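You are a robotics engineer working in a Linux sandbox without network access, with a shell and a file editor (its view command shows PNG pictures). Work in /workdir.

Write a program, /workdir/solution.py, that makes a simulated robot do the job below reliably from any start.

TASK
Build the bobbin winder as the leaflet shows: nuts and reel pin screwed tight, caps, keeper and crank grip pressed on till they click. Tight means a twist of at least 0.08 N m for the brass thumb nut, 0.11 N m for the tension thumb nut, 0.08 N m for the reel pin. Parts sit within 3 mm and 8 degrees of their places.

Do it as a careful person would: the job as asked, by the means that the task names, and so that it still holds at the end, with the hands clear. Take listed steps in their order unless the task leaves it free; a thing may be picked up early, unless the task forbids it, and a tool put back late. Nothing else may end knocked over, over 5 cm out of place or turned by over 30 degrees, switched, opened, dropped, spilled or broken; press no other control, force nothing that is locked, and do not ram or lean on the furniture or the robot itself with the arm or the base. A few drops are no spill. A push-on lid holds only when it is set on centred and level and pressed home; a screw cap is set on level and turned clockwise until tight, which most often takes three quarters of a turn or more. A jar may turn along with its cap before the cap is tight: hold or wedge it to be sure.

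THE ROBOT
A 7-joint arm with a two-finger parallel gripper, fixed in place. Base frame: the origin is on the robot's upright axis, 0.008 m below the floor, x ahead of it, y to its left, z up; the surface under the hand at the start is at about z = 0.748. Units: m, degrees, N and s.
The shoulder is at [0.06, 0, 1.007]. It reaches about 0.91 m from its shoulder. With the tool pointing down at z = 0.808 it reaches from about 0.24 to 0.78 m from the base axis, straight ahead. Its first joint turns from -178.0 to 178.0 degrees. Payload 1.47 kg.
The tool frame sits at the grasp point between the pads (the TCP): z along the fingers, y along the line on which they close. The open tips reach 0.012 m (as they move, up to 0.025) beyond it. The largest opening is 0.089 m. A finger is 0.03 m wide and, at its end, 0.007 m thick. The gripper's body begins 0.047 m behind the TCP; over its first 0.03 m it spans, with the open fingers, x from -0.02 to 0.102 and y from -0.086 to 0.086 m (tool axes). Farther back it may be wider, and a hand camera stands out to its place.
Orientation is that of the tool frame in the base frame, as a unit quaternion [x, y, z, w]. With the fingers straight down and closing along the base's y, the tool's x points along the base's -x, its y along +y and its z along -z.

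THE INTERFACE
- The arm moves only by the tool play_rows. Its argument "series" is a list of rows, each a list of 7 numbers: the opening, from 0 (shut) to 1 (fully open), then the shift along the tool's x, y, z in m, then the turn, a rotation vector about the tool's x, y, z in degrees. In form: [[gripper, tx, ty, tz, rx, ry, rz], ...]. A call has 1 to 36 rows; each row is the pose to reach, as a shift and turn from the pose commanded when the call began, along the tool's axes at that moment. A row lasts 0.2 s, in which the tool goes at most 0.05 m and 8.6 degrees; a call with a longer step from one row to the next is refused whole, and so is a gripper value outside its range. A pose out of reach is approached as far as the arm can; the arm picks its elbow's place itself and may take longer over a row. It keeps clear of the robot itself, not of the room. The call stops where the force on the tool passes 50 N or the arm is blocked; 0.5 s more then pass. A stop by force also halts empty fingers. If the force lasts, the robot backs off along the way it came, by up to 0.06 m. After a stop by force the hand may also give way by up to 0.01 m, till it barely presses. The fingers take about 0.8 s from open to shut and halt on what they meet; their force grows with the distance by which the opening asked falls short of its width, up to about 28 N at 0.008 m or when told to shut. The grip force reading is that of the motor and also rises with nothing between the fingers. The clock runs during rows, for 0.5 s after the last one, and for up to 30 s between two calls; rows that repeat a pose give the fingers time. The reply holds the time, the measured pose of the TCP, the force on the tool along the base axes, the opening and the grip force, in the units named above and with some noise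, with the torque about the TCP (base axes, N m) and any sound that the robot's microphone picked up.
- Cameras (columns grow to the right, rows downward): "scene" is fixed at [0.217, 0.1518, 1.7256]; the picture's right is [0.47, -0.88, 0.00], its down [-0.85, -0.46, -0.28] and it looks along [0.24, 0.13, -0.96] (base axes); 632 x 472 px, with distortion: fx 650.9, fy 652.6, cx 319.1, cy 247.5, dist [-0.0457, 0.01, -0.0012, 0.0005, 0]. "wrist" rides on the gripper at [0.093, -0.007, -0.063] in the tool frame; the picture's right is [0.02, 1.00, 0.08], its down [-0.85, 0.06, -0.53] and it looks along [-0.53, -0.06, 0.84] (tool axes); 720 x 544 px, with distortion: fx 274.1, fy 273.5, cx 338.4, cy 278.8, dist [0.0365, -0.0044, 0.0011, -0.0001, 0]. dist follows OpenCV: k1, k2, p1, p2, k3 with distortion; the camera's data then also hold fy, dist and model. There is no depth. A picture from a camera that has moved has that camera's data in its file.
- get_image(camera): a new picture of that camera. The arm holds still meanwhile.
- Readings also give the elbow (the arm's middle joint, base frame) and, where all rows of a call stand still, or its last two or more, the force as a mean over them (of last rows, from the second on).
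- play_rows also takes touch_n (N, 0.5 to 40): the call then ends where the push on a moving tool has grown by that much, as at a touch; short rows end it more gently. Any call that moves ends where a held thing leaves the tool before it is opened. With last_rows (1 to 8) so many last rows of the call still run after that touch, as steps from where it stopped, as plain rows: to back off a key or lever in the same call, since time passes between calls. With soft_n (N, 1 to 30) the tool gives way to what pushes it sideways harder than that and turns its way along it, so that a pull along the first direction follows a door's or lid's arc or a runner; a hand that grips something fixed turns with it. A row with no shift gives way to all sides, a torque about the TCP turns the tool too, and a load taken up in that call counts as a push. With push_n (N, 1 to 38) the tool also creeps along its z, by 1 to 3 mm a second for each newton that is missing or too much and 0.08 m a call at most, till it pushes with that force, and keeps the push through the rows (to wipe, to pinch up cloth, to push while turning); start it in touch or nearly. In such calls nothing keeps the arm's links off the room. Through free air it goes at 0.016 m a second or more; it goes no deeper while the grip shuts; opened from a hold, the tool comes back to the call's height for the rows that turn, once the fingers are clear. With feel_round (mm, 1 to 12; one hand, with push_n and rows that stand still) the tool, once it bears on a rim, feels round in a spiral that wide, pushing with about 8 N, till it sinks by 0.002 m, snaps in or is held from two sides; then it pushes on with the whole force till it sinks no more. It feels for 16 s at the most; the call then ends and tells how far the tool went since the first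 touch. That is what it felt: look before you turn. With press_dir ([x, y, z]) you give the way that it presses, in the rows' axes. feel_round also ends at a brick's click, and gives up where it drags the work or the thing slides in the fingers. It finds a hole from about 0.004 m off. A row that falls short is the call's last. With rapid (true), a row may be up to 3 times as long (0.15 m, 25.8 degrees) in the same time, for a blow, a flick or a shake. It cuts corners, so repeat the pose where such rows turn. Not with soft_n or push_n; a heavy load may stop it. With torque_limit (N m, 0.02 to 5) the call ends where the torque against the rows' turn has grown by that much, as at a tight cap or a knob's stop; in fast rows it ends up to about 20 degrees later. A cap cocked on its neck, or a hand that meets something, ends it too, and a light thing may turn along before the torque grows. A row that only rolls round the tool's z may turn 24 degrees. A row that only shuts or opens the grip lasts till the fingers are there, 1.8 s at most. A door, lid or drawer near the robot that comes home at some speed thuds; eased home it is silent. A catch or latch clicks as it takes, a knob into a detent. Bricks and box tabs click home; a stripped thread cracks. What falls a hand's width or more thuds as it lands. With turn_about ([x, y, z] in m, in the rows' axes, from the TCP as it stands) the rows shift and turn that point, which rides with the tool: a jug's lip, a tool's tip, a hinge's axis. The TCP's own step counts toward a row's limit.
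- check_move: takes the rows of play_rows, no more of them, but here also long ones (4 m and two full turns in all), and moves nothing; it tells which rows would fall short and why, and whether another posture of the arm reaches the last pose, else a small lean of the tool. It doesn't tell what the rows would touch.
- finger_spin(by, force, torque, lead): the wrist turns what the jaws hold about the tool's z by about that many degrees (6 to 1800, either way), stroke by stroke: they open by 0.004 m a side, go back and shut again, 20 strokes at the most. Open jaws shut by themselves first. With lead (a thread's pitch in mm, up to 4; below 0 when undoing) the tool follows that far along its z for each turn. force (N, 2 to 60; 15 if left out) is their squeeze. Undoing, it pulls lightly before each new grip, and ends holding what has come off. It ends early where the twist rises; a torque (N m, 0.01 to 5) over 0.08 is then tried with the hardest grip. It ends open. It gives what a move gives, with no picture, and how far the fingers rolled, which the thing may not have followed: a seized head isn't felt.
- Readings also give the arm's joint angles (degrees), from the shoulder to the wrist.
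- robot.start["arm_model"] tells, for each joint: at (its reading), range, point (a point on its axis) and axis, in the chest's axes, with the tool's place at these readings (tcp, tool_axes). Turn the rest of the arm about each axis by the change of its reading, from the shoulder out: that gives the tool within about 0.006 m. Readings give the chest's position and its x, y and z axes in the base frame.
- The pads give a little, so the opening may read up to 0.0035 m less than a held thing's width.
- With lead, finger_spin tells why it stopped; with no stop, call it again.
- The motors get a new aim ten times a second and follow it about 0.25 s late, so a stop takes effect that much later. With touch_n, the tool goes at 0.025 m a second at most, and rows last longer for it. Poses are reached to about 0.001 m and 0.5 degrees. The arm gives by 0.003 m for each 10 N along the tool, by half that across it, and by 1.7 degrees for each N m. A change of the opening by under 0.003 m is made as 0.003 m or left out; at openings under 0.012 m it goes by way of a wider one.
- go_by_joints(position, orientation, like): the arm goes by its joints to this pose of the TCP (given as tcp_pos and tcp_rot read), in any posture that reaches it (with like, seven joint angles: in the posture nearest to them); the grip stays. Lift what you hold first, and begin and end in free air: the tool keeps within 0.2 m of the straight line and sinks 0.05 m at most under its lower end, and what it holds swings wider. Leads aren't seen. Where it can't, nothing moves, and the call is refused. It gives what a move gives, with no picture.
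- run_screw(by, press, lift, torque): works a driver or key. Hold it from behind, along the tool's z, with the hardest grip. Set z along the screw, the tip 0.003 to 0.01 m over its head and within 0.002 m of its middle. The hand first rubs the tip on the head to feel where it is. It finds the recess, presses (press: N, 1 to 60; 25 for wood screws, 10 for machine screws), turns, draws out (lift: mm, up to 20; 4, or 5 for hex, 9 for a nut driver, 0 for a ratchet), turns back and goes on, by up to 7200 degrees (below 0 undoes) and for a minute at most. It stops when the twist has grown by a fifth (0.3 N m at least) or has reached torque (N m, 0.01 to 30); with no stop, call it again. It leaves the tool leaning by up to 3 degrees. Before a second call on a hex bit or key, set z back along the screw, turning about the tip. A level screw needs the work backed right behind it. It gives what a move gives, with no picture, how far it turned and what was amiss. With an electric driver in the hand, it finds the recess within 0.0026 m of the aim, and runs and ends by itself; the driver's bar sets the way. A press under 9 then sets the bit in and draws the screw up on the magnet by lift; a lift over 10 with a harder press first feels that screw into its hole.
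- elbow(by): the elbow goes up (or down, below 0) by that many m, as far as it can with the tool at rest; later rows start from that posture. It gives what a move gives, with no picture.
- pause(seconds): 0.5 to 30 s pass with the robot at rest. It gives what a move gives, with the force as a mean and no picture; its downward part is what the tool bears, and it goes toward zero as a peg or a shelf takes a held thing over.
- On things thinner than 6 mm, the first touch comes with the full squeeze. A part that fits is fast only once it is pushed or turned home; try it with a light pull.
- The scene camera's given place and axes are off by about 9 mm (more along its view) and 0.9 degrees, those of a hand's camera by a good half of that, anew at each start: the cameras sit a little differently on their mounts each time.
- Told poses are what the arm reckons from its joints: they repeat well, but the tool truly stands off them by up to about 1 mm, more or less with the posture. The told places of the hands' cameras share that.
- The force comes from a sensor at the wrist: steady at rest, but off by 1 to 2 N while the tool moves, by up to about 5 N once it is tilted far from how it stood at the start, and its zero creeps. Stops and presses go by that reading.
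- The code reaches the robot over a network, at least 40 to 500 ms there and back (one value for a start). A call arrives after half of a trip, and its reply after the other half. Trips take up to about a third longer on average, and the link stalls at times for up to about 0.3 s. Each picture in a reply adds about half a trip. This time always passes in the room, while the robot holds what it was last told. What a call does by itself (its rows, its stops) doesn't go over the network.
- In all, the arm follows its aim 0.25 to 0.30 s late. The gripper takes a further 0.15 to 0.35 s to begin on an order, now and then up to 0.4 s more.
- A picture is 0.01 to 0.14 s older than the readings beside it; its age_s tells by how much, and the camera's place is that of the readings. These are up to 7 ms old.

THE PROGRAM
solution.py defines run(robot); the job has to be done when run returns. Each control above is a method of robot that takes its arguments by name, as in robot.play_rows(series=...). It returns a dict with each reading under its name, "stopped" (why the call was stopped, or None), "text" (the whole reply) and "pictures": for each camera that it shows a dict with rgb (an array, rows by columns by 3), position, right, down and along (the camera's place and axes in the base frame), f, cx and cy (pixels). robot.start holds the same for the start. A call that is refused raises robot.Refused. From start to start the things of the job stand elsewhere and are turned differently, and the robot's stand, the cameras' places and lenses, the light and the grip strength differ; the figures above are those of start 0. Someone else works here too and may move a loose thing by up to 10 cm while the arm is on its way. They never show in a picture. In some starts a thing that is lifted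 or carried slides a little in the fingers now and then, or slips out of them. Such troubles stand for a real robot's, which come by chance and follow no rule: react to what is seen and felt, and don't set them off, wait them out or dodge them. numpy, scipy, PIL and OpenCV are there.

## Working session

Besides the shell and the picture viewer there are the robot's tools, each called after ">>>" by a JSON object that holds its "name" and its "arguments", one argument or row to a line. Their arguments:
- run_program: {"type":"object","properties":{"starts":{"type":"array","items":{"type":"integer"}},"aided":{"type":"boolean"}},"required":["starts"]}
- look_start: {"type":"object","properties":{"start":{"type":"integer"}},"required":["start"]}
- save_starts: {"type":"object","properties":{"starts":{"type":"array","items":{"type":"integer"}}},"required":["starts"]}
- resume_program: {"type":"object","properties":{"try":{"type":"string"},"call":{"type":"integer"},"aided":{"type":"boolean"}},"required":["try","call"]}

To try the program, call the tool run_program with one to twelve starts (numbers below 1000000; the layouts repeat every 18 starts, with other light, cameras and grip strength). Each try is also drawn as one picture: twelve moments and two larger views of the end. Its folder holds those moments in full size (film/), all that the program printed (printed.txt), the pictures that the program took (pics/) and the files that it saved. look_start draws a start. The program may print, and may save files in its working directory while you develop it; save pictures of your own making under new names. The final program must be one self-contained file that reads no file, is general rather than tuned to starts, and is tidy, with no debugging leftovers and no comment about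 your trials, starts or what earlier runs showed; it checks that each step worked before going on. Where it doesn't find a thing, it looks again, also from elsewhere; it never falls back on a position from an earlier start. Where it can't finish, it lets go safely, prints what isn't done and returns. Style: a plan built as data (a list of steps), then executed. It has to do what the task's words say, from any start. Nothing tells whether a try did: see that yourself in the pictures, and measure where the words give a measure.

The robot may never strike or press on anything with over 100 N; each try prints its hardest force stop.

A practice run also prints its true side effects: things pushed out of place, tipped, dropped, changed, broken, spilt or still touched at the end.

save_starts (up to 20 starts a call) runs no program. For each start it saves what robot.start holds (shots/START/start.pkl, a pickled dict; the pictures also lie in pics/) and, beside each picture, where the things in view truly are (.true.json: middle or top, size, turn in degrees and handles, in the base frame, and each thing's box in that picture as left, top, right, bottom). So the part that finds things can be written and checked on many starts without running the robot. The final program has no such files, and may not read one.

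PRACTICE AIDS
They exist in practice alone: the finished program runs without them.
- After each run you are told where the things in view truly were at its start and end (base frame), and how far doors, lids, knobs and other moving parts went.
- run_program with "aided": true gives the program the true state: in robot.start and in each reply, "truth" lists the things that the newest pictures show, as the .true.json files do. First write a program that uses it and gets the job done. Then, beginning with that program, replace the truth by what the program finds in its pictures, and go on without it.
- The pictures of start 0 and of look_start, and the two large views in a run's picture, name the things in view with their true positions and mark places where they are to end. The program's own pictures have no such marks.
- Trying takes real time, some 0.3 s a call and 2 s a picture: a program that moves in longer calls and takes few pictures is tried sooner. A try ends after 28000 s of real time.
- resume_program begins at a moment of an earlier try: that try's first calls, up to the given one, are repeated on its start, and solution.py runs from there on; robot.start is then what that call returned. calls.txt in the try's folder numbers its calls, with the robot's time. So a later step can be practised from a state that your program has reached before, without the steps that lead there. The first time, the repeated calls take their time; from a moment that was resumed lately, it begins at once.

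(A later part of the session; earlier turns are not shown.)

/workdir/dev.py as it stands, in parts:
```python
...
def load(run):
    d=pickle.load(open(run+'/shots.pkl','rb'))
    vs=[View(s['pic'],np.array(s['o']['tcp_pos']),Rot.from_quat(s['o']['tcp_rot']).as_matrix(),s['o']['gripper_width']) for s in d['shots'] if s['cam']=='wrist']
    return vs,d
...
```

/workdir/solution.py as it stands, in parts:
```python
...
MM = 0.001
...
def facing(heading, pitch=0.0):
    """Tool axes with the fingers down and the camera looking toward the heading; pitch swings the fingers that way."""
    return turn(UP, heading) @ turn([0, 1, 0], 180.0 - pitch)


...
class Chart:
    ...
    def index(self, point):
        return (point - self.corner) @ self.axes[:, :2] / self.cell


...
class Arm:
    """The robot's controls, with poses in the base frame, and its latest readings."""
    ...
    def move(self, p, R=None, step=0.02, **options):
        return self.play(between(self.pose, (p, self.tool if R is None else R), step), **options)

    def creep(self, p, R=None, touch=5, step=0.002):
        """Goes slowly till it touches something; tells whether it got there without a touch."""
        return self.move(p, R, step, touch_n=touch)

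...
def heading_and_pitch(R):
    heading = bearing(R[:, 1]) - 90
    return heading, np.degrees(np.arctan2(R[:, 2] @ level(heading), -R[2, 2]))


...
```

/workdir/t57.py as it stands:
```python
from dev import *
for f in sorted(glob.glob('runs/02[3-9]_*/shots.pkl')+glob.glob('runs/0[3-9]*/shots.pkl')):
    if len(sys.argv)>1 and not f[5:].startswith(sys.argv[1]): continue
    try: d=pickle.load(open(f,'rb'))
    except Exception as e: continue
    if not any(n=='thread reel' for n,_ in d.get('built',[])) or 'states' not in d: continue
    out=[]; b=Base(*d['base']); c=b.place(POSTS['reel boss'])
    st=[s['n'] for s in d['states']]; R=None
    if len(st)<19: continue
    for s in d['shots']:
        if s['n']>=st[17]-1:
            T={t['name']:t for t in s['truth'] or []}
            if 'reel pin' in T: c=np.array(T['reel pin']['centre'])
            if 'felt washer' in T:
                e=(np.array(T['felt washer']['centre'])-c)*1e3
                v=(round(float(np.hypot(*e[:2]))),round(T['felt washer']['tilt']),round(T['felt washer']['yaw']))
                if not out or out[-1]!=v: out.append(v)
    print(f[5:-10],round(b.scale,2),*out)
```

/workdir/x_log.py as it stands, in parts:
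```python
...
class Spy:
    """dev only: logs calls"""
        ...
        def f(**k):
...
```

```bash
cd /workdir && cat runs/050_start3054/printed.txt | head -c 1500; echo; ls runs/050_start3054 runs/050_start3054/pics | head -20; cat x_log.py; python3 t57.py 0 | awk 'NF>5' | head -20
```

```text
2N 1 47|3N 1 44|3N 1 44|3N 1 44|2N 1 45|3N 1 44|3N 0 43|3N 0 43|4N 1 42|1N 1 42|2N 0 42|2N 0 42|4N 0 42|2N 1 43|4N 1 43|2N 1 42|3N 1 41|2N 1 42|3N 1 42|4N 1 42|3N 1 42|2N 1 42|5N 1 40|-0N 0 40|2N 0 40|3N 1 40|-0N 1 41|1N 1 41|4N 0 41|4N 0 41|
runs/050_start3054:
calls.txt
film
film.png
log.txt
pics
printed.txt
solution.py

runs/050_start3054/pics:
718_wrist.json
718_wrist.png
727_wrist.json
727_wrist.png
735_wrist.json
735_wrist.png
743_wrist.json
743_wrist.png
752_wrist.json
752_wrist.png

import pickle, time
np.set_printoptions(precision=2,suppress=True,linewidth=200)
class Spy:
    """dev only: logs calls"""
    def __init__(s,robot): s.r=robot; s.start=robot.start; s.Refused=robot.Refused; s.o=robot.start; s.shots=[]; s.t0=time.time(); s.n=0; s.log=open('log.txt','w'); s.truth=robot.start.get('truth')
    def __getattr__(s,name):
        def f(**k):
            s.n+=1
            o=getattr(s.r,name)(**k)
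            if name=='get_image':
                pic=dict(o['pictures'][k['camera']]); pic['rgb']=cv2.imencode('.png',np.asarray(pic['rgb'],np.uint8))[1]
                s.shots.append(dict(n=s.n,pic=pic,cam=k['camera'],truth=o.get('truth'),o={k:v for k,v in s.o.items() if k in('tcp_pos','tcp_rot','gripper_width')})); s.truth=o.get('truth')
                print(s.n,'PIC',len(s.shots)-1,file=s.log)
            else:
                s.o=o
                extra=[l for l in o['text'].split('\n') if l.split(':')[0] not in s.start or l.startswith('stopped')]; extra=[l.replace('the arm took longer over some rows, to go no faster than its joints allow','') for l in extra]
                print(s.n,'t%.0f r%.0f'%(o['time_s'],time.time()-s.t0),name,{a:(b if a!='series' else (len(b),np.round(b[-1],4).tolist())) for a,b in k.items() if a not in('like','orientation','position')},o['tcp_pos'],'h%.0f p%.0f'%heading_and_pitch(Rot.from_quat(o['tcp_rot']).as_matrix()),'F',o['ft_force'],'T',o['wrist_torque'],'w',o['gripper_width'],o['grip_force'],'J%d,%d,%d'%tuple(o['joint angles'][:3]),*extra,file=s.log)
            return o
        return f
    def say(s,*a):
        print('#',*a,file=s.log); s.log.flush()
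        if a[0]=='TROUBLE' and not isinstance(a[1],Trouble):
            import traceback; traceback.print_exc(file=s.log)
    def dump(s,**k): s.log.flush(); pickle.dump(dict(shots=s.shots,**k),open('shots.pkl','wb'))
def state(b): return dict(mount=b.mount,white=b.white,base=b.base and tuple(b.base),stands=[tuple(s) for s in b.stands],loose=[tuple(s) for s in b.loose],fitted=[tuple(s) for s in b.assembly()],boards=[tuple(s) for s in b.boards],built=b.built,pedestals=[tuple(s) for s in b.pedestals],missing=b.missing)
023_start78 1.03 (1, 0, -53) (0, 0, -53)
024_start1035 0.94 (2, 0, 114) (0, 0, 116)
024_start1052 1.03 (1, 0, 38) (1, 0, 39)
024_start933 0.98 (1, 0, 77) (0, 0, 76)
026_start1845 0.94 (1, 0, 113) (0, 0, 113)
026_start1847 1.02 (0, 0, 123) (11, 2, -168)
026_start1891 1.02 (1, 0, -17) (1, 0, -16)
028_start3011 0.94 (1, 0, 141) (2, 0, 141)
028_start3018 0.94 (1, 0, -114) (1, 0, -141)
028_start3019 1.03 (0, 0, -97) (382, 23, -35)
028_start3020 1.04 (1, 0, -74) (5, 0, -75)
028_start3021 0.98 (0, 0, -161) (0, 0, -163)
028_start3023 1.02 (6, 0, -60) (3, 13, -60) (2, 0, -58)
029_start3025 1.02 (0, 0, 13) (2, 0, 14)
029_start3026 0.98 (1, 0, 121) (1, 0, 122) (3, 0, 121)
029_start3027 1.02 (1, 0, -95) (0, 0, -107)
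029_start3029 0.94 (0, 0, 89) (0, 0, 87)
034_start3036 0.94 (1, 0, -103) (1, 0, -102) (2, 0, -90)
034_start3040 0.95 (1, 0, 53) (9, 1, 53) (11, 2, 52)
034_start3041 1.01 (1, 0, -19) (1, 0, -22)
```

```bash
cd /workdir && python3 -c "
import cv2,glob,numpy as np
fs=sorted(glob.glob('runs/050_start3054/pics/*_wrist.png'))
print(len(fs))
ims=[cv2.resize(cv2.imread(f)[230:480,240:460],None,fx=1.5,fy=1.5) for f in fs[::3][:8]]
cv2.imwrite('v/a.png',np.vstack([np.hstack(ims[:4]),np.hstack(ims[4:8])]))
"; head -12 runs/050_start3054/log.txt | cut -c1-230
```

```text
30
1 t1419 r4 play_rows {'series': (8, [0.0, 0.0002, -0.0004, 0.0561, -0.1883, 0.4481, 0.0007])} [0.5161, 0.2684, 0.8256] h-44 p-0 F [0.6, -1.3, 0.0] T [0.21, 0.11, 0.0] w 0.03 27.4 J8,23,23
2 t1421 r8 play_rows {'series': (5, [0.0, -0.0002, 0.0008, 0.0041, 0.1061, -0.0433, 0.0007]), 'touch_n': 10} [0.5172, 0.2688, 0.8225] h-44 p0 F [-0.1, -1.6, 2.4] T [0.18, 0.08, 0.0] w 0.03 27.8 J8,24,23
3 t1422 r14 play_rows {'series': (2, [0.4167, 0.0, 0.0, 0.0, 0.0, 0.0, 0.0])} [0.5174, 0.2688, 0.8216] h-44 p-0 F [0.6, -1.4, 0.2] T [0.22, 0.1, 0.01] w 0.0369 0.0 J8,24,23 mean force: [0.3, -1.35, 0.99]
4 t1424 r15 play_rows {'series': (1, [0.4167, 0.0004, -0.0004, -0.0014, 0.1061, -0.0433, 0.0007])} [0.5173, 0.2687, 0.8226] h-44 p-0 F [0.3, -1.5, 0.3] T [0.24, 0.06, 0.01] w 0.0369 0.1 J8,23,23
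5 t1425 r23 play_rows {'series': (2, [0.0, 0.0, 0.0, 0.0, 0.0, 0.0, 0.0])} [0.5164, 0.2687, 0.8228] h-44 p0 F [0.7, -1.6, 0.4] T [0.24, 0.12, 0.0] w 0.03 27.6 J8,23,23 mean force: [0.48, -1.53, 0.21]
6 t1426 r28 play_rows {'series': (3, [0.0, -0.0006, 0.0002, -0.0452, -0.1883, 0.4481, 0.0007])} [0.5171, 0.269, 0.8684] h-44 p-0 F [0.8, -1.5, -0.2] T [0.24, 0.13, 0.0] w 0.03 28.1 J7,19,25
7 PIC 0
8 t1452 r52 pause {'seconds': 25} [0.5172, 0.2689, 0.8682] h-44 p-0 F [0.7, -1.4, 0.1] T [0.23, 0.12, 0.0] w 0.03 28.0 J7,19,25 mean force: [0.74, -1.45, 0.06]
9 t1454 r58 play_rows {'series': (6, [0.0, 0.0, -0.0002, 0.0422, -0.236, -0.2749, 0.0007])} [0.517, 0.2687, 0.8255] h-44 p-0 F [0.7, -1.3, 0.0] T [0.21, 0.12, 0.01] w 0.03 27.8 J8,23,24
10 t1456 r67 play_rows {'series': (5, [0.0, 0.0002, -0.0001, 0.004, -0.0433, -0.1061, 0.1069]), 'touch_n': 10} [0.5169, 0.269, 0.8226] h-44 p0 F [-0.2, -2.1, 2.7] T [0.24, 0.13, 0.0] w 0.03 28.2 J8,24,24
11 t1458 r72 play_rows {'series': (2, [0.4167, 0.0, 0.0, 0.0, 0.0, 0.0, 0.0])} [0.5171, 0.2692, 0.8216] h-45 p0 F [0.5, -1.4, 0.2] T [0.23, 0.09, 0.01] w 0.0369 0.2 J8,24,23 mean force: [0.41, -1.59, 0.99]
12 t1458 r73 play_rows {'series': (1, [0.4167, -0.0001, -0.0005, -0.0014, -0.0, -0.0, -0.3607])} [0.5171, 0.2689, 0.8231] h-44 p-0 F [1.0, -1.4, 0.4] T [0.22, 0.16, 0.0] w 0.0369 0.1 J8,23,24
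```

View /workdir/v/a.png

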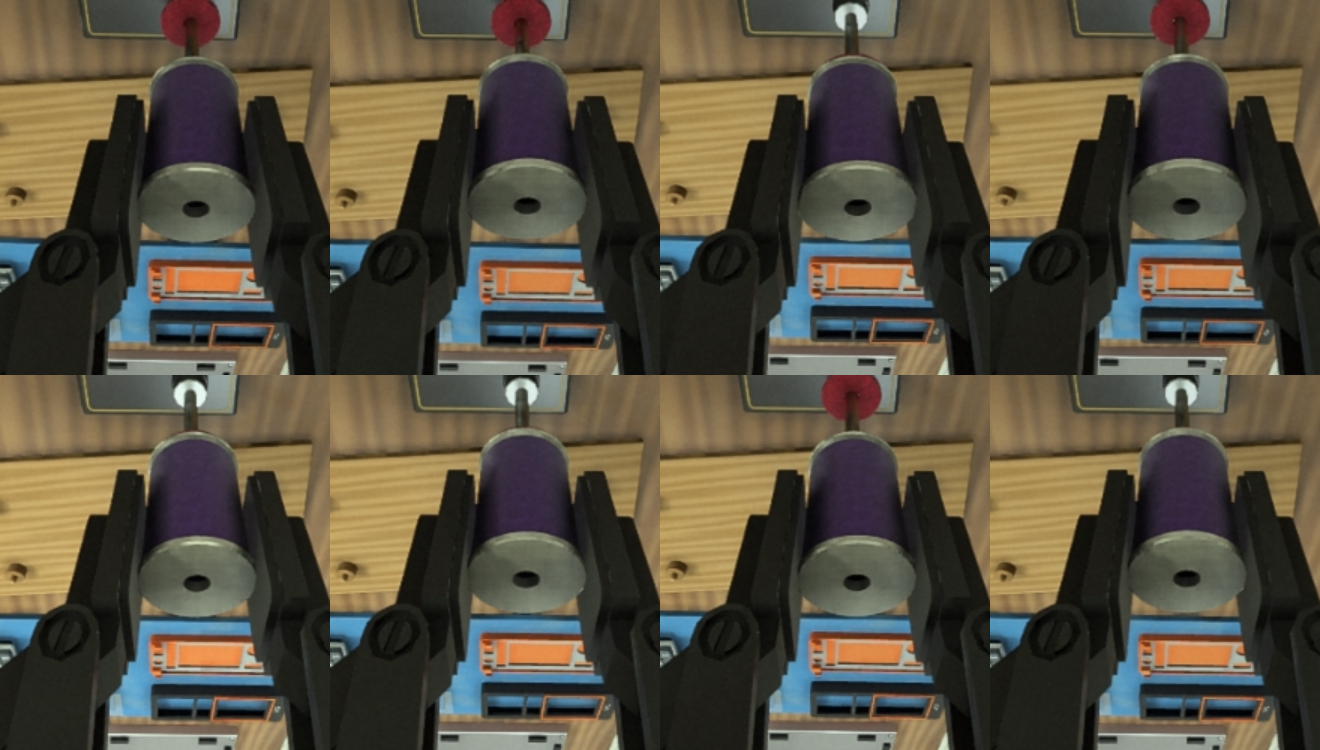

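```bash
cd /workdir; for a in "048_start3054 648 660" "034_start3040 797 809" "028_start3019 680 690"; do set -- $a; echo == $1; awk -v a=$2 -v b=$3 '$1>=a && $1<=b' runs/$1/log.txt | sed "s/play_rows {'series': //" | cut -c1-220; done; cat runs/046_start3040/solution.py | tail -22
```

```text
== 048_start3054
648 t1410 r2436 (3, [0.0, -0.0001, -0.0, -0.025, 0.0, 0.0, 0.0])} [0.372, 0.1653, 0.8142] h-50 p0 F [0.3, -1.3, 0.2] T [0.21, 0.07, 0.0] w 0.03 28.0 J2,-6,26 joints allow a turn about the tool's z of: [310.0, -70.0]
649 t1414 r2440 (13, [0.0, -0.0135, 0.1768, -0.091, -0.1838, -0.1115, -5.5968])} [0.5161, 0.2682, 0.905] h-44 p0 F [0.6, -1.7, 0.3] T [0.26, 0.11, 0.01] w 0.03 28.6 J6,15,25 joints allow a turn about the tool's z of: [28
650 PIC 93
651 t1417 r2444 (12, [0.0, 0.0002, 0.0007, 0.0236, 0.4483, -0.1165, 0.0448]), 'touch_n': 5} [0.5168, 0.2694, 0.882] h-44 p0 F [0.7, -1.4, 0.1] T [0.22, 0.11, 0.0] w 0.03 27.9 J7,18,25 joints allow a turn about the tool's
652 t1424 r2455 (29, [0.0, 0.0003, -0.0003, 0.0564, -0.1883, 0.1435, 0.0012]), 'touch_n': 5} [0.5167, 0.2684, 0.8252] h-44 p0 F [0.4, -1.6, 0.3] T [0.24, 0.07, 0.0] w 0.03 27.8 J8,23,23 joints allow a turn about the tool
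653 t1425 r2458 (4, [0.0, 0.0, 0.0, 0.0035, 0.0, 0.0, 0.0]), 'touch_n': 10} [0.5168, 0.2686, 0.8226] h-44 p0 F [0.4, -1.5, 1.5] T [0.26, 0.06, 0.0] w 0.03 27.6 J8,23,23 joints allow a turn about the tool's z of: [320.0, 
654 t1426 r2463 (2, [0.418, 0.0, 0.0, 0.0, 0.0, 0.0, 0.0])} [0.5169, 0.2688, 0.8216] h-44 p0 F [0.7, -1.5, 0.5] T [0.23, 0.12, 0.0] w 0.0369 0.0 J8,24,23 mean force: [0.57, -1.69, 1.05] joints allow a turn about the tool
655 t1428 r2464 (5, [0.418, -0.0003, -0.0001, -0.0485, 0.0, 0.0, 0.0])} [0.5169, 0.2686, 0.871] h-44 p0 F [0.4, -1.0, -0.1] T [0.16, 0.07, 0.0] w 0.0369 0.0 J7,19,25 joints allow a turn about the tool's z of: [280.0, -11
656 PIC 94
657 t1430 r2466 (2, [1.0, 0.0, 0.0, 0.0, 0.0, 0.0, 0.0])} [0.5169, 0.2686, 0.8705] h-44 p0 F [0.4, -1.1, 0.2] T [0.17, 0.06, 0.0] w 0.0888 0.0 J7,19,25 mean force: [0.41, -0.94, 0.13] joints allow a turn about the tool's
658 t1434 r2469 (15, [1.0, -0.005, -0.0132, 0.0109, 0.2557, 0.3818, 90.5883])} [0.5109, 0.2559, 0.8592] h-135 p-0 F [0.2, -1.3, 0.2] T [0.2, 0.04, 0.01] w 0.0888 0.2 J17,16,13 joints allow a turn about the tool's z of: [
659 PIC 95
660 t1440 r2473 (24, [1.0, 0.0245, -0.0137, -0.0004, -0.1439, -0.0831, 164.6667])} [0.5185, 0.2824, 0.86] h60 p-0 F [0.6, -1.5, 0.1] T [0.23, 0.09, 0.01] w 0.0888 0.1 J39,20,-8 joints allow a turn about the tool's z of: 
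== 034_start3040
797 t1719 r2468 (2, [0.0, 0.0, 0.0, 0.0, 0.0, 0.0, 0.0])} [0.6171, 0.1923, 0.785] h-220 p0 F [0.7, -0.3, -0.1] T [0.06, 0.08, 0.0] w 0.0301 27.8 J19,35,0 mean force: [0.7, -0.44, -0.31] joints allow a turn about the tool
798 t1720 r2469 (3, [0.0, -0.0, 0.0, -0.025, 0.0, 0.0, 0.0])} [0.6164, 0.1922, 0.8106] h-220 p0 F [0.4, -0.2, -1.0] T [0.02, 0.07, 0.01] w 0.0301 27.8 J19,33,0 joints allow a turn about the tool's z of: [150.0, -260.0]
799 t1723 r2472 (11, [0.0, -0.004, 0.1194, -0.0898, 0.0627, -0.0043, 12.6755])} [0.5369, 0.1027, 0.8998] h-232 p-0 F [0.4, -0.4, -0.9] T [0.06, 0.06, 0.01] w 0.0301 28.4 J16,7,-4 joints allow a turn about the tool's z of
800 PIC 129
801 t1727 r2475 (12, [0.0, 0.0, -0.0006, 0.0227, 0.1549, -0.3119, -0.0181]), 'touch_n': 5} [0.5374, 0.103, 0.8766] h-232 p0 F [0.5, -0.7, -0.8] T [0.1, 0.08, 0.01] w 0.0301 27.8 J16,9,-4 joints allow a turn about the too
802 t1733 r2490 (29, [0.0, 0.0004, 0.0004, 0.0565, -0.3605, 0.1976, 0.0013]), 'touch_n': 5} [0.5378, 0.1035, 0.8201] h-232 p0 F [0.2, -0.5, -0.6] T [0.07, 0.06, 0.01] w 0.0301 28.1 J16,15,-4 joints allow a turn about the
803 t1735 r2498 (8, [0.0, 0.0, -0.0, 0.0035, 0.0, 0.0, 0.0]), 'touch_n': 2.5} [0.5378, 0.1034, 0.8188] h-232 p0 F [0.6, -0.3, -0.5] T [0.03, 0.07, 0.01] w 0.0301 28.5 J16,16,-4 joints allow a turn about the tool's z of: 
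804 t1736 r2501 (2, [0.4198, 0.0, 0.0, 0.0, 0.0, 0.0, 0.0])} [0.5378, 0.1034, 0.8188] h-232 p0 F [0.4, -0.4, -0.4] T [0.06, 0.07, 0.01] w 0.0371 0.0 J16,16,-4 mean force: [0.45, -0.44, -0.38] joints allow a turn about th
805 t1738 r2502 (4, [0.4198, -0.0003, 0.0001, -0.0477, 0.0, 0.0, 0.0])} [0.5374, 0.1034, 0.8667] h-232 p0 F [0.4, -0.7, -0.6] T [0.1, 0.06, 0.0] w 0.0371 0.1 J16,10,-4 joints allow a turn about the tool's z of: [110.0, -
806 PIC 130
807 t1740 r2504 (2, [0.3257, 0.0, 0.0, 0.0, 0.0, 0.0, 0.0])} [0.5373, 0.1034, 0.8663] h-232 p0 F [0.8, -0.7, -0.7] T [0.1, 0.12, 0.0] w 0.0291 0.0 J16,10,-4 mean force: [0.5, -0.63, -0.62] joints allow a turn about the t
808 t1743 r2505 (13, [0.3257, -0.1568, -0.1179, 0.0727, 0.0895, 0.3342, -22.4638])} [0.5359, 0.2998, 0.7942] h-210 p-0 F [0.6, -0.4, -0.5] T [0.06, 0.08, 0.01] w 0.0291 0.1 J28,30,4 joints allow a turn about the tool's z
809 PIC 131
== 028_start3019
680 t1416 r2283 (3, [0.0, -0.0002, -0.0, -0.025, 0.0, 0.0, 0.0])} [0.7415, -0.0257, 0.8028] h50 p0 F [0.8, 0.4, 0.0] T [-0.07, 0.16, 0.02] w 0.0323 28.0 J7,54,-16 joints allow a turn about the tool's z of: [60.0, -320.0]
681 t1417 r2284 elbow {'by': 0.2} [0.7415, -0.0257, 0.8026] h50 p0 F [0.9, 0.2, -0.1] T [-0.04, 0.17, 0.02] w 0.0323 27.8 J7,54,-16 out of reach, approached as far as the arm can: row 1
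682 t1424 r2291 (31, [0.0, -0.1066, 0.2726, -0.0827, -0.8015, 0.0397, -126.7644])} [0.6018, 0.231, 0.8849] h-183 p0 F [0.5, 0.0, 0.0] T [-0.04, 0.11, 0.02] w 0.0323 28.2 J14,27,10 joints allow a turn about the tool's z o
683 PIC 99
684 t1425 r2293 (4, [0.0, 0.0011, -0.0004, 0.0073, 0.3507, 0.0026, 0.1016]), 'touch_n': 5} [0.6028, 0.2313, 0.8779] h-183 p0 F [0.8, 0.2, -0.1] T [-0.04, 0.15, 0.02] w 0.0323 27.8 J13,28,11 joints allow a turn about the 
685 t1432 r2319 (31, [0.0, 0.0005, 0.0003, 0.0617, -0.3332, 0.138, 0.0017]), 'touch_n': 5} [0.6027, 0.2312, 0.816] h-183 p0 F [0.7, 0.3, 0.2] T [-0.04, 0.15, 0.02] w 0.0323 27.5 J14,33,10 joints allow a turn about the to
686 t1434 r2322 (2, [0.4483, 0.0, 0.0, 0.0, 0.0, 0.0, 0.0])} [0.6027, 0.2312, 0.8161] h-183 p0 F [0.7, 0.2, 0.3] T [-0.04, 0.12, 0.02] w 0.0396 0.0 J14,33,10 mean force: [0.73, 0.19, 0.19] joints allow a turn about the t
687 t1435 r2323 (4, [0.4483, -0.0003, 0.0002, -0.0479, 0.0, 0.0, 0.0])} [0.6028, 0.2314, 0.8648] h-183 p0 F [0.7, -0.1, 0.3] T [0.0, 0.12, 0.01] w 0.0396 0.1 J14,29,10 joints allow a turn about the tool's z of: [180.0, -
688 PIC 100
689 t1437 r2325 (2, [0.3436, 0.0, 0.0, 0.0, 0.0, 0.0, 0.0])} [0.6029, 0.2314, 0.8645] h-183 p0 F [0.7, 0.0, 0.1] T [-0.02, 0.12, 0.0] w 0.0304 0.0 J14,29,10 mean force: [0.71, -0.01, 0.12] joints allow a turn about the t
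690 t1440 r2327 (14, [0.3436, -0.0156, 0.0912, 0.0795, 0.4073, 0.1589, 66.563])} [0.582, 0.1409, 0.7853] h-250 p0 F [0.5, 0.4, 0.1] T [-0.07, 0.1, 0.02] w 0.0304 0.0 J16,27,-1 joints allow a turn about the tool's z of: [
        if a[0]=='TROUBLE' and not isinstance(a[1],Trouble):
            import traceback; traceback.print_exc(file=s.log)
    def dump(s,**k): s.log.flush(); pickle.dump(dict(shots=s.shots,**k),open('shots.pkl','wb'))
def state(b): return dict(mount=b.mount,white=b.white,base=b.base and tuple(b.base),stands=[tuple(s) for s in b.stands],loose=[tuple(s) for s in b.loose],fitted=[tuple(s) for s in b.assembly()],boards=[tuple(s) for s in b.boards],built=b.built,pedestals=[tuple(s) for s in b.pedestals],missing=b.missing)
import os
def run(robot):
    robot=Spy(robot); st=pickle.load(open('/workdir/shots/3040/start.pkl','rb'))
    robot.start={**st,**{k:v for k,v in robot.start.items() if k!='pictures'}}; arm=Arm(robot); arm.opening=0
    z0,xy=0.8188,(0.5378,0.1034); h0=heading_and_pitch(arm.tool)[0]
    at=lambda h: np.r_[xy,z0+h*MM]
    def see(tag):
        robot.get_image(camera='scene'); robot.shots.clear(); T={t['name']:t for t in robot.truth}; f=T.get('felt washer'); r=T.get('thread reel')
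        e=f and np.round((np.array(f['centre'])[:2]-xy)*1e3,1)
        print(tag,r and r['yaw'],*([e,f['yaw']] if f else []),end=' | ',flush=True); return f and np.hypot(*e[:2])>4
    arm.move(at(3),facing(h0),step=0.004); a=0
    for k in range(40):
        for _ in range(2):
            P=[]
            for j in range(5):
                a+=0.37; P+=[(at(h),facing(h0-a)) for h in (2,1,0,-1,-2,0,2)]
            arm.play(P)
        if see(k) or arm.width<.02: break
```

```bash
cd /workdir && cat > x_felt.py <<'EOF'
import os
def run(robot):
    robot=Spy(robot); st=pickle.load(open('/workdir/shots/3054/start.pkl','rb'))
    robot.start={**st,**{k:v for k,v in robot.start.items() if k!='pictures'}}; arm=Arm(robot); arm.opening=0
    z0,xy=0.8230,(0.5168,0.2688); h0=heading_and_pitch(arm.tool)[0]; R=facing(h0)
    at=lambda h: np.r_[xy,z0+h*MM]
    def see(tag,cam='wrist'):
        robot.get_image(camera=cam); robot.shots.clear(); T={t['name']:t for t in robot.truth}; f=T.get('felt washer')
        e=f and np.hypot(*(np.array(f['centre'])[:2]-xy))*1e3
        print(tag,*(['%.0f %d z%.0f'%(e,f['yaw'],f['centre'][2]*1e3)] if f else []),end='|',flush=True); return f and e>4
    see('now'); see('now','scene')
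EOF
cat src/*.py x_log.py x_felt.py > solution.py; grep -n "^65[0-6]" runs/048_start3054/calls.txt | cut -c1-150
```

```text
650:650 1413.7 s get_image
651:651 1417.0 s play_rows
652:652 1423.5 s play_rows
653:653 1425.0 s play_rows
654:654 1426.5 s play_rows
655:655 1428.3 s play_rows
656:656 1428.5 s get_image
```

>>> {"name": "resume_program", "arguments": {
  "try": "048_start3054",
  "call": 653,
  "aided": true
}}

```text
start 3054: the program ran to its end; ended at 1426 s after 2 calls; force stops 0; side effects: bw reel is still touched; picture: runs/051_start3054/film.png
truly, at the start (base frame, m): winder base middle [0.449, 0.315, 0.77], turned -44.0 degrees; spacer collar middle [0.328, 0.327, 0.749], turned -120.0 degrees; spacer collar middle [0.311, 0.387, 0.749], turned 159.0 degrees; spacer collar middle [0.26, 0.449, 0.755], turned -155.0 degrees; hand wheel middle [0.433, 0.464, 0.758], turned -46.0 degrees; idler wheel middle [0.244, 0.301, 0.752], turned 57.0 degrees; spindle pulley middle [0.358, 0.24, 0.761], turned 145.0 degrees; bobbin middle [0.473, 0.193, 0.751], turned 149.0 degrees; tension disc middle [0.495, 0.116, 0.759], turned -47.0 degrees; tension disc middle [0.545, 0.075, 0.759], turned -49.0 degrees; tension spring middle [0.568, 0.136, 0.757], turned -24.0 degrees; felt washer middle [0.615, 0.159, 0.76], turned -49.0 degrees; thread reel middle [0.372, 0.166, 0.768], turned -79.0 degrees; brass thumb nut middle [0.174, 0.433, 0.757], turned 110.0 degrees; crank grip middle [0.526, 0.352, 0.752], turned -4.0 degrees; idler cap middle [0.413, 0.242, 0.751], turned 107.0 degrees
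truly, at the end (base frame, m): winder base middle [0.448, 0.315, 0.77], turned -44.0 degrees; hand wheel middle [0.401, 0.361, 0.778], turned -45.0 degrees; idler wheel middle [0.435, 0.327, 0.773], turned 62.0 degrees; spindle pulley middle [0.454, 0.309, 0.781], turned 142.0 degrees; bobbin middle [0.454, 0.309, 0.783], turned -153.0 degrees; tension disc middle [0.468, 0.271, 0.768], turned -30.0 degrees; tension disc middle [0.468, 0.271, 0.77], turned -27.0 degrees; tension spring middle [0.469, 0.27, 0.777], turned -12.0 degrees; felt washer middle [0.525, 0.273, 0.778], turned -50.0 degrees; thread reel middle [0.517, 0.269, 0.802], turned -74.0 degrees; brass thumb nut middle [0.401, 0.361, 0.791], turned 52.0 degrees; crank grip middle [0.417, 0.346, 0.788], turned 120.0 degrees; idler cap middle [0.435, 0.327, 0.785], turned 131.0 degrees; bobbin keeper middle [0.454, 0.309, 0.795], turned -63.0 degrees; tension thumb nut middle [0.469, 0.271, 0.788], turned 134.0 degrees; reel pin middle [0.517, 0.269, 0.796], turned 114.0 degrees
now 9 -50 z778|now 9 -50 z778|
```

>>> {"name": "resume_program", "arguments": {
  "try": "048_start3054",
  "call": 652,
  "aided": true
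}}

```text
start 3054: the program ran to its end; ended at 1424 s after 2 calls; force stops 0; side effects: bw reel is still touched; picture: runs/052_start3054/film.png
truly, at the start (base frame, m): winder base middle [0.449, 0.315, 0.77], turned -44.0 degrees; spacer collar middle [0.328, 0.327, 0.749], turned -120.0 degrees; spacer collar middle [0.311, 0.387, 0.749], turned 159.0 degrees; spacer collar middle [0.26, 0.449, 0.755], turned -155.0 degrees; hand wheel middle [0.433, 0.464, 0.758], turned -46.0 degrees; idler wheel middle [0.244, 0.301, 0.752], turned 57.0 degrees; spindle pulley middle [0.358, 0.24, 0.761], turned 145.0 degrees; bobbin middle [0.473, 0.193, 0.751], turned 149.0 degrees; tension disc middle [0.495, 0.116, 0.759], turned -47.0 degrees; tension disc middle [0.545, 0.075, 0.759], turned -49.0 degrees; tension spring middle [0.568, 0.136, 0.757], turned -24.0 degrees; felt washer middle [0.615, 0.159, 0.76], turned -49.0 degrees; thread reel middle [0.372, 0.166, 0.768], turned -79.0 degrees; brass thumb nut middle [0.174, 0.433, 0.757], turned 110.0 degrees; crank grip middle [0.526, 0.352, 0.752], turned -4.0 degrees; idler cap middle [0.413, 0.242, 0.751], turned 107.0 degrees
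truly, at the end (base frame, m): winder base middle [0.448, 0.315, 0.77], turned -44.0 degrees; hand wheel middle [0.401, 0.361, 0.778], turned -45.0 degrees; idler wheel middle [0.435, 0.327, 0.773], turned 62.0 degrees; spindle pulley middle [0.454, 0.309, 0.781], turned 142.0 degrees; bobbin middle [0.454, 0.309, 0.783], turned -153.0 degrees; tension disc middle [0.468, 0.271, 0.768], turned -30.0 degrees; tension disc middle [0.468, 0.271, 0.77], turned -27.0 degrees; tension spring middle [0.469, 0.27, 0.777], turned -12.0 degrees; felt washer middle [0.525, 0.273, 0.777], turned -50.0 degrees; thread reel middle [0.517, 0.268, 0.804], turned -74.0 degrees; brass thumb nut middle [0.401, 0.361, 0.791], turned 52.0 degrees; crank grip middle [0.417, 0.346, 0.788], turned 120.0 degrees; idler cap middle [0.435, 0.327, 0.785], turned 131.0 degrees; bobbin keeper middle [0.454, 0.309, 0.795], turned -63.0 degrees; tension thumb nut middle [0.469, 0.271, 0.788], turned 134.0 degrees; reel pin middle [0.517, 0.269, 0.796], turned 114.0 degrees
now 9 -50 z777|now 9 -50 z777|
```

```bash
cd /workdir; python3 t57.py 048 | grep 3054; cat > x_felt.py <<'EOF'
import os
def run(robot):
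    robot=Spy(robot); st=pickle.load(open('/workdir/shots/3054/start.pkl','rb'))
    robot.start={**st,**{k:v for k,v in robot.start.items() if k!='pictures'}}; arm=Arm(robot); arm.opening=0
    z0,xy=0.8230,np.array((0.5168,0.2688)); h0=heading_and_pitch(arm.tool)[0]; rng=np.random.default_rng(1)
    at=lambda h,e=0: np.r_[xy+e,z0+h*MM]
    def see(tag,cam='wrist'):
        robot.get_image(camera=cam); robot.shots.clear(); T={t['name']:t for t in robot.truth}; f=T.get('felt washer')
        e=f and np.hypot(*(np.array(f['centre'])[:2]-xy))*1e3
        print(tag,*(['%.0f %d z%.0f'%(e,f['yaw'],f['centre'][2]*1e3-778)] if f else []),end='|',flush=True); return f and e>4
    for k in range(50):
        R=facing(h0+rng.uniform(-20,20)); e=lambda: rng.uniform(-.5,.5,2)*MM
        arm.move(at(58.5,e()),R)
        arm.creep(at(35,e()),R)
        if see('a') : break
        arm.creep(at(2.3,e()),R)
        if see('b') or arm.width<.02: break
EOF
cat src/*.py x_log.py x_felt.py > solution.py
```

```text
048_start3054 0.94 (1, 0, 47) (10, 2, -50) (11, 2, -50)
```

>>> {"name": "resume_program", "arguments": {
  "try": "048_start3054",
  "call": 651,
  "aided": true
}}

```text
start 3054: the program ran to its end; ended at 1449 s after 18 calls; force stops 0; side effects: bw reel is still touched; bw felt does not stay where it was left; picture: runs/053_start3054/film.png
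truly, at the start (base frame, m): winder base middle [0.449, 0.315, 0.77], turned -44.0 degrees; spacer collar middle [0.328, 0.327, 0.749], turned -120.0 degrees; spacer collar middle [0.311, 0.387, 0.749], turned 159.0 degrees; spacer collar middle [0.26, 0.449, 0.755], turned -155.0 degrees; hand wheel middle [0.433, 0.464, 0.758], turned -46.0 degrees; idler wheel middle [0.244, 0.301, 0.752], turned 57.0 degrees; spindle pulley middle [0.358, 0.24, 0.761], turned 145.0 degrees; bobbin middle [0.473, 0.193, 0.751], turned 149.0 degrees; tension disc middle [0.495, 0.116, 0.759], turned -47.0 degrees; tension disc middle [0.545, 0.075, 0.759], turned -49.0 degrees; tension spring middle [0.568, 0.136, 0.757], turned -24.0 degrees; felt washer middle [0.615, 0.159, 0.76], turned -49.0 degrees; thread reel middle [0.372, 0.166, 0.768], turned -79.0 degrees; brass thumb nut middle [0.174, 0.433, 0.757], turned 110.0 degrees; crank grip middle [0.526, 0.352, 0.752], turned -4.0 degrees; idler cap middle [0.413, 0.242, 0.751], turned 107.0 degrees
truly, at the end (base frame, m): winder base middle [0.448, 0.315, 0.77], turned -44.0 degrees; hand wheel middle [0.401, 0.361, 0.778], turned -45.0 degrees; idler wheel middle [0.435, 0.327, 0.773], turned 62.0 degrees; spindle pulley middle [0.454, 0.309, 0.781], turned 142.0 degrees; bobbin middle [0.454, 0.309, 0.783], turned -153.0 degrees; tension disc middle [0.468, 0.271, 0.768], turned -30.0 degrees; tension disc middle [0.468, 0.271, 0.77], turned -27.0 degrees; tension spring middle [0.469, 0.27, 0.777], turned -12.0 degrees; felt washer middle [0.509, 0.265, 0.778], turned -150.0 degrees; thread reel middle [0.517, 0.269, 0.837], turned -83.0 degrees; brass thumb nut middle [0.401, 0.361, 0.791], turned 52.0 degrees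; crank grip middle [0.417, 0.346, 0.788], turned 120.0 degrees; idler cap middle [0.435, 0.327, 0.785], turned 131.0 degrees; bobbin keeper middle [0.454, 0.309, 0.795], turned -63.0 degrees; tension thumb nut middle [0.469, 0.271, 0.788], turned 134.0 degrees; reel pin middle [0.517, 0.269, 0.796], turned 114.0 degrees
a 1 47 z0|b 1 47 z0|a 1 47 z0|b 1 47 z0|a 1 47 z0|b 1 47 z0|a 8 -150 z0|
```

```bash
cd /workdir; cat runs/053_start3054/log.txt | sed "s/play_rows {'series': //" | cut -c1-190; cat > x_felt.py <<'EOF'
import os
def run(robot):
    robot=Spy(robot); st=pickle.load(open('/workdir/shots/3054/start.pkl','rb'))
    robot.start={**st,**{k:v for k,v in robot.start.items() if k!='pictures'}}; arm=Arm(robot); arm.opening=0
    z0,xy=0.8230,np.array((0.5168,0.2688)); h0=heading_and_pitch(arm.tool)[0]; rng=np.random.default_rng(int(time.time()))
    at=lambda h,e=0: np.r_[xy+e,z0+h*MM]
    last=[None]
    def see(tag,cam='wrist'):
        robot.get_image(camera=cam); robot.shots.clear(); T={t['name']:t for t in robot.truth}; f=T.get('felt washer')
        e=f and np.hypot(*(np.array(f['centre'])[:2]-xy))*1e3
        s=f and '%.0f %d z%.0f'%(e,f['yaw'],f['centre'][2]*1e3-778)
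        print(tag,*([s] if s!=last[0] else []),end='|',flush=True); last[0]=s; return f and e>4
    for k in range(50):
        R=facing(h0+rng.uniform(-20,20)); e=rng.uniform(-.5,.5,2)*MM
        arm.move(at(58.5,e),R)
        if see('\nup %s'%np.round(e*1e3,1)) : break
        arm.creep(at(52,e),R)
        if see('52') : break
        arm.creep(at(46,e),R)
        if see('46') : break
        arm.creep(at(35,e),R)
        if see('35') or arm.width<.02: break
EOF
cat src/*.py x_log.py x_felt.py > solution.py; sed -n 112,124p src/d_shape.py
```

```text
1 t1418 r1 (1, [0.0, -0.0008, -0.0005, 0.0006, -0.1902, 0.4473, -0.4721])} [0.5167, 0.2682, 0.8812] h-44 p-0 F [0.6, -1.8, 0.3] T [0.28, 0.1, 0.01] w 0.03 27.4 J7,18,25
2 t1421 r6 (12, [0.0, -0.0002, 0.0007, 0.0232, 0.0634, -0.1491, 0.0386]), 'touch_n': 5} [0.5174, 0.2688, 0.8579] h-44 p-0 F [0.2, -1.8, 0.2] T [0.25, 0.14, 0.01] w 0.03 27.8 J7,20,24
3 PIC 0
4 t1425 r21 (17, [0.0, 0.0006, -0.0003, 0.0326, 0.0634, -0.1491, 0.0386]), 'touch_n': 5} [0.5172, 0.2688, 0.8254] h-44 p0 F [0.6, -1.5, -0.3] T [0.24, 0.11, 0.01] w 0.03 27.5 J8,23,23
5 PIC 0
6 t1427 r24 (3, [0.0, -0.0004, -0.0008, -0.0561, -0.2206, 0.3492, 4.1435])} [0.5167, 0.2688, 0.8821] h-48 p0 F [0.7, -1.4, 0.1] T [0.22, 0.11, 0.0] w 0.03 28.2 J7,18,25
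7 t1430 r27 (13, [0.0, -0.0002, 0.0002, 0.0241, 0.256, 0.0114, -0.1136]), 'touch_n': 5} [0.517, 0.2679, 0.8572] h-48 p-0 F [0.7, -1.4, -0.4] T [0.21, 0.11, 0.0] w 0.03 28.3 J7,20,24
8 PIC 0
9 t1435 r36 (16, [0.0, 0.001, 0.0007, 0.0319, -0.3493, -0.2207, -0.1136]), 'touch_n': 5} [0.517, 0.2691, 0.8257] h-48 p-0 F [0.5, -1.3, 0.1] T [0.21, 0.09, 0.01] w 0.03 28.0 J8,23,23
10 PIC 0
11 t1436 r38 (3, [0.0, -0.0003, -0.0005, -0.0558, 0.1028, -0.0505, 4.022])} [0.5161, 0.269, 0.8818] h-52 p0 F [0.8, -1.0, 0.4] T [0.16, 0.12, 0.0] w 0.03 28.0 J7,17,24
12 t1439 r42 (12, [0.0, -0.0007, 0.0001, 0.0238, 0.2038, 0.1552, 0.589]), 'touch_n': 5} [0.5173, 0.2682, 0.8574] h-53 p-0 F [0.5, -1.4, 0.2] T [0.21, 0.08, 0.0] w 0.03 27.6 J8,20,23
13 PIC 0
14 t1444 r49 (17, [0.0, 0.0011, 0.0, 0.0321, -0.1534, -0.0524, -0.4359]), 'touch_n': 5} [0.5165, 0.2691, 0.8251] h-52 p-0 F [0.9, -1.9, 0.3] T [0.26, 0.1, 0.01] w 0.03 27.9 J9,23,23
15 PIC 0
16 t1445 r56 (3, [0.0, 0.0001, 0.0001, -0.0564, -0.2051, -0.1536, 0.988])} [0.516, 0.269, 0.8816] h-53 p0 F [0.4, -1.7, 0.3] T [0.27, 0.07, 0.0] w 0.03 27.8 J8,17,24
17 t1449 r64 (12, [0.0, -0.0006, 0.0009, 0.0236, 0.3587, 0.2047, -0.1393]), 'touch_n': 5} [0.5176, 0.269, 0.8585] h-53 p0 F [0.5, -1.7, 0.5] T [0.25, 0.12, 0.01] w 0.03 27.8 J8,20,24
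18 PIC 0
    "tension disc": Shape((3.2, 1), (3.2, 0, "chrome"), (6, 0, "steel"), (12, 1.4, "steel"), (6, 3, "steel"),
                          (3.2, 3, "steel"), (3.2, 1, "chrome")),
    "tension spring": ring(4.8, 6.3, 11.8, "steel"),
    "tension thumb nut": ring(3.1, 10.95, 11, "black"),
    "reel pin": Shape((0, 0), (2.9, 0, "steel"), (2.9, 6.5, "steel"), (7.9, 6.5, "steel"), (7.9, 16.4, "chrome"),
                      (3, 16.4, "steel"), (3, 74.7, "chrome"), (2.1, 76.4, "steel"), (0, 76.4, "steel")),
    "felt washer": Shape((3.1, 2), (3.1, 0, "chrome"), (13.9, 0, "red"), (13.9, 3.9, "red"), (3.1, 3.9, "red"),
                         (3.1, 2, "chrome")),
    "thread reel": Shape((3.4, 2), (3.4, 0, "bore"), (16, 0, "white"), (16, 2.5, "white"), (15, 2.5, "white"),
                         (15, 44.4, "purple"), (16, 44.4, "white"), (16, 46.8, "white"), (3.4, 46.8, "white"),
                         (3.4, 2, "bore")),
    "reel cap": cap(3, 10, 12, 1.3, "blue"),
    "pin holder": ring(3.3, 9.3, 7.5, "wood"),
```

>>> {"name": "resume_program", "arguments": {
  "try": "048_start3054",
  "call": 651,
  "aided": true
}}

```text
start 3054: the program ran to its end; ended at 1431 s after 16 calls; force stops 0; side effects: bw reel is still touched; picture: runs/054_start3054/film.png
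truly, at the start (base frame, m): winder base middle [0.449, 0.315, 0.77], turned -44.0 degrees; spacer collar middle [0.328, 0.327, 0.749], turned -120.0 degrees; spacer collar middle [0.311, 0.387, 0.749], turned 159.0 degrees; spacer collar middle [0.26, 0.449, 0.755], turned -155.0 degrees; hand wheel middle [0.433, 0.464, 0.758], turned -46.0 degrees; idler wheel middle [0.244, 0.301, 0.752], turned 57.0 degrees; spindle pulley middle [0.358, 0.24, 0.761], turned 145.0 degrees; bobbin middle [0.473, 0.193, 0.751], turned 149.0 degrees; tension disc middle [0.495, 0.116, 0.759], turned -47.0 degrees; tension disc middle [0.545, 0.075, 0.759], turned -49.0 degrees; tension spring middle [0.568, 0.136, 0.757], turned -24.0 degrees; felt washer middle [0.615, 0.159, 0.76], turned -49.0 degrees; thread reel middle [0.372, 0.166, 0.768], turned -79.0 degrees; brass thumb nut middle [0.174, 0.433, 0.757], turned 110.0 degrees; crank grip middle [0.526, 0.352, 0.752], turned -4.0 degrees; idler cap middle [0.413, 0.242, 0.751], turned 107.0 degrees
truly, at the end (base frame, m): winder base middle [0.448, 0.315, 0.77], turned -44.0 degrees; hand wheel middle [0.401, 0.361, 0.778], turned -45.0 degrees; idler wheel middle [0.435, 0.327, 0.773], turned 62.0 degrees; spindle pulley middle [0.454, 0.309, 0.781], turned 142.0 degrees; bobbin middle [0.454, 0.309, 0.783], turned -153.0 degrees; tension disc middle [0.468, 0.271, 0.768], turned -30.0 degrees; tension disc middle [0.468, 0.271, 0.77], turned -27.0 degrees; tension spring middle [0.469, 0.27, 0.777], turned -12.0 degrees; felt washer middle [0.526, 0.274, 0.777], turned -135.0 degrees; thread reel middle [0.517, 0.269, 0.837], turned -70.0 degrees; brass thumb nut middle [0.401, 0.361, 0.791], turned 52.0 degrees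; crank grip middle [0.417, 0.346, 0.788], turned 120.0 degrees; idler cap middle [0.435, 0.327, 0.785], turned 131.0 degrees; bobbin keeper middle [0.454, 0.309, 0.795], turned -63.0 degrees; tension thumb nut middle [0.469, 0.271, 0.788], turned 134.0 degrees; reel pin middle [0.516, 0.269, 0.796], turned 114.0 degrees

up [-0.2 -0.4] 1 47 z0|52|46|35|
up [-0.   0.1]|52|46|35 10 -125 z0|
```

```bash
cd /workdir; python3 - <<'EOF'
s=open('x_felt.py').read()
i=s.index("    for k in range(50):")
s=s[:i]+'''    for k in range(45):
        R=facing(h0+rng.uniform(-20,20)); e=rng.uniform(-.5,.5,2)*MM
        arm.move(at(58.5,e),R)
        arm.creep(at(48,e),R)
        if see('a') : break
        arm.move(at(14,e),R)
        if see('b') or arm.width<.02: break
'''
open('x_felt.py','w').write(s)
EOF
cat src/*.py x_log.py x_felt.py > solution.py; tail -4 runs/054_start3054/log.txt | sed "s/play_rows {'series': //" | cut -c1-190
```

```text
13 t1429 r17 (3, [0.0, -0.0006, -0.0003, 0.0053, 0.1472, 0.0676, -0.0391]), 'touch_n': 5} [0.5168, 0.2691, 0.8692] h-41 p0 F [0.6, -1.3, 0.2] T [0.2, 0.1, 0.01] w 0.03 27.7 J6,19,25
14 PIC 0
15 t1431 r26 (6, [0.0, -0.0001, -0.0002, 0.0112, 0.1472, 0.0676, -0.0391]), 'touch_n': 5} [0.5171, 0.2683, 0.858] h-41 p-0 F [0.8, -1.7, -0.1] T [0.26, 0.13, 0.0] w 0.03 28.2 J7,20,25
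16 PIC 0
```

>>> {"name": "resume_program", "arguments": {
  "try": "048_start3054",
  "call": 651,
  "aided": true
}}

```text
start 3054: the program ran to its end; ended at 1633 s after 215 calls; force stops 0; side effects: bw reel is still touched; picture: runs/055_start3054/film.png
truly, at the start (base frame, m): winder base middle [0.449, 0.315, 0.77], turned -44.0 degrees; spacer collar middle [0.328, 0.327, 0.749], turned -120.0 degrees; spacer collar middle [0.311, 0.387, 0.749], turned 159.0 degrees; spacer collar middle [0.26, 0.449, 0.755], turned -155.0 degrees; hand wheel middle [0.433, 0.464, 0.758], turned -46.0 degrees; idler wheel middle [0.244, 0.301, 0.752], turned 57.0 degrees; spindle pulley middle [0.358, 0.24, 0.761], turned 145.0 degrees; bobbin middle [0.473, 0.193, 0.751], turned 149.0 degrees; tension disc middle [0.495, 0.116, 0.759], turned -47.0 degrees; tension disc middle [0.545, 0.075, 0.759], turned -49.0 degrees; tension spring middle [0.568, 0.136, 0.757], turned -24.0 degrees; felt washer middle [0.615, 0.159, 0.76], turned -49.0 degrees; thread reel middle [0.372, 0.166, 0.768], turned -79.0 degrees; brass thumb nut middle [0.174, 0.433, 0.757], turned 110.0 degrees; crank grip middle [0.526, 0.352, 0.752], turned -4.0 degrees; idler cap middle [0.413, 0.242, 0.751], turned 107.0 degrees
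truly, at the end (base frame, m): winder base middle [0.448, 0.315, 0.77], turned -44.0 degrees; hand wheel middle [0.401, 0.361, 0.778], turned -45.0 degrees; idler wheel middle [0.436, 0.327, 0.773], turned 62.0 degrees; spindle pulley middle [0.454, 0.309, 0.781], turned 142.0 degrees; bobbin middle [0.454, 0.309, 0.783], turned -153.0 degrees; tension disc middle [0.469, 0.271, 0.768], turned -30.0 degrees; tension disc middle [0.469, 0.271, 0.77], turned -27.0 degrees; tension spring middle [0.469, 0.27, 0.777], turned -12.0 degrees; felt washer middle [0.509, 0.27, 0.777], turned 65.0 degrees; thread reel middle [0.517, 0.269, 0.814], turned -96.0 degrees; brass thumb nut middle [0.401, 0.361, 0.791], turned 52.0 degrees; crank grip middle [0.417, 0.345, 0.788], turned 120.0 degrees; idler cap middle [0.435, 0.327, 0.785], turned 131.0 degrees; bobbin keeper middle [0.454, 0.309, 0.795], turned -63.0 degrees; tension thumb nut middle [0.469, 0.271, 0.788], turned 134.0 degrees; reel pin middle [0.517, 0.269, 0.796], turned 114.0 degrees
a 1 47 z0|b|a|b 1 65 z0|a|b|a|b|a|b|a|b|a|b|a|b|a|b|a|b|a|b|a|b|a|b|a|b|a|b|a|b|a|b|a|b|a|b|a|b|a|b|a|b|a|b|a|b|a|b|a|b|a|b|a|b|a|b|a|b|a|b|a|b|a|b|a|b|a|b|a|b|a|b|a|b|a|b|a|b|a|b|a|b|a|b 7 65 z-2|
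```

```bash
cd /workdir; python3 - <<'EOF'
s=open('x_felt.py').read()
i=s.index("    for k in range(45):")
s=s[:i]+'''    for k in range(16):
        R=facing(h0+rng.uniform(-20,20)); e=rng.uniform(-.5,.5,2)*MM
        arm.move(at(58.5,e),R); print(np.round(e*1e3,1),end='')
        for h in (48,45,42,39,36,33,28,20):
            arm.creep(at(h,e),R)
            if see(h) or arm.width<.02: return
'''
s=s.replace("print(tag,*([s] if s!=last[0] else []),end='|',flush=True)","s!=last[0] and print(tag,s,end='|',flush=True)")
open('x_felt.py','w').write(s)
EOF
cat src/*.py x_log.py x_felt.py > solution.py; (sed -n 6,10p runs/055_start3054/log.txt; tail -5 runs/055_start3054/log.txt) | sed "s/play_rows {'series': //" | cut -c1-190
```

```text
6 t1423 r13 (4, [0.0, -0.0003, -0.0003, -0.0443, -0.2251, 0.4355, -25.0841])} [0.5172, 0.2688, 0.8813] h-35 p-0 F [0.4, -1.6, -0.1] T [0.27, 0.06, -0.01] w 0.03 27.5 J5,18,27
7 t1425 r15 (6, [0.0, -0.0002, -0.0001, 0.0103, 0.0396, -0.2531, 0.0541]), 'touch_n': 5} [0.5169, 0.2686, 0.8709] h-35 p0 F [0.8, -1.2, 0.0] T [0.18, 0.14, 0.0] w 0.03 28.0 J5,19,27
8 PIC 0
9 t1426 r19 (2, [0.0, -0.0001, -0.0, 0.0339, 0.4317, 0.2232, -0.055])} [0.5174, 0.2683, 0.8369] h-35 p-0 F [0.4, -0.6, 0.2] T [0.18, 0.14, 0.0] w 0.03 27.6 J6,22,26
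10 PIC 0
211 t1629 r594 (3, [0.0, 0.0003, 0.0005, -0.0445, 0.2322, -0.2804, 18.9514])} [0.5167, 0.2695, 0.8817] h-64 p0 F [0.6, -1.5, 0.3] T [0.23, 0.1, -0.01] w 0.0296 27.9 J6,18,26
212 t1631 r598 (6, [0.0, -0.0005, 0.0003, 0.0107, -0.1099, 0.4737, 0.1181]), 'touch_n': 5} [0.5177, 0.2693, 0.8729] h-64 p-0 F [-1.1, -2.4, 4.2] T [0.18, 0.17, 0.0] w 0.0296 28.3 J6,19,26
213 PIC 0
214 t1633 r606 (2, [0.0, 0.0, -0.0004, 0.0359, -0.0606, -0.0972, 0.2759])} [0.5169, 0.269, 0.8349] h-64 p-0 F [0.2, -1.5, 0.0] T [0.18, 0.07, 0.01] w 0.0296 28.0 J7,22,25
215 PIC 0
```

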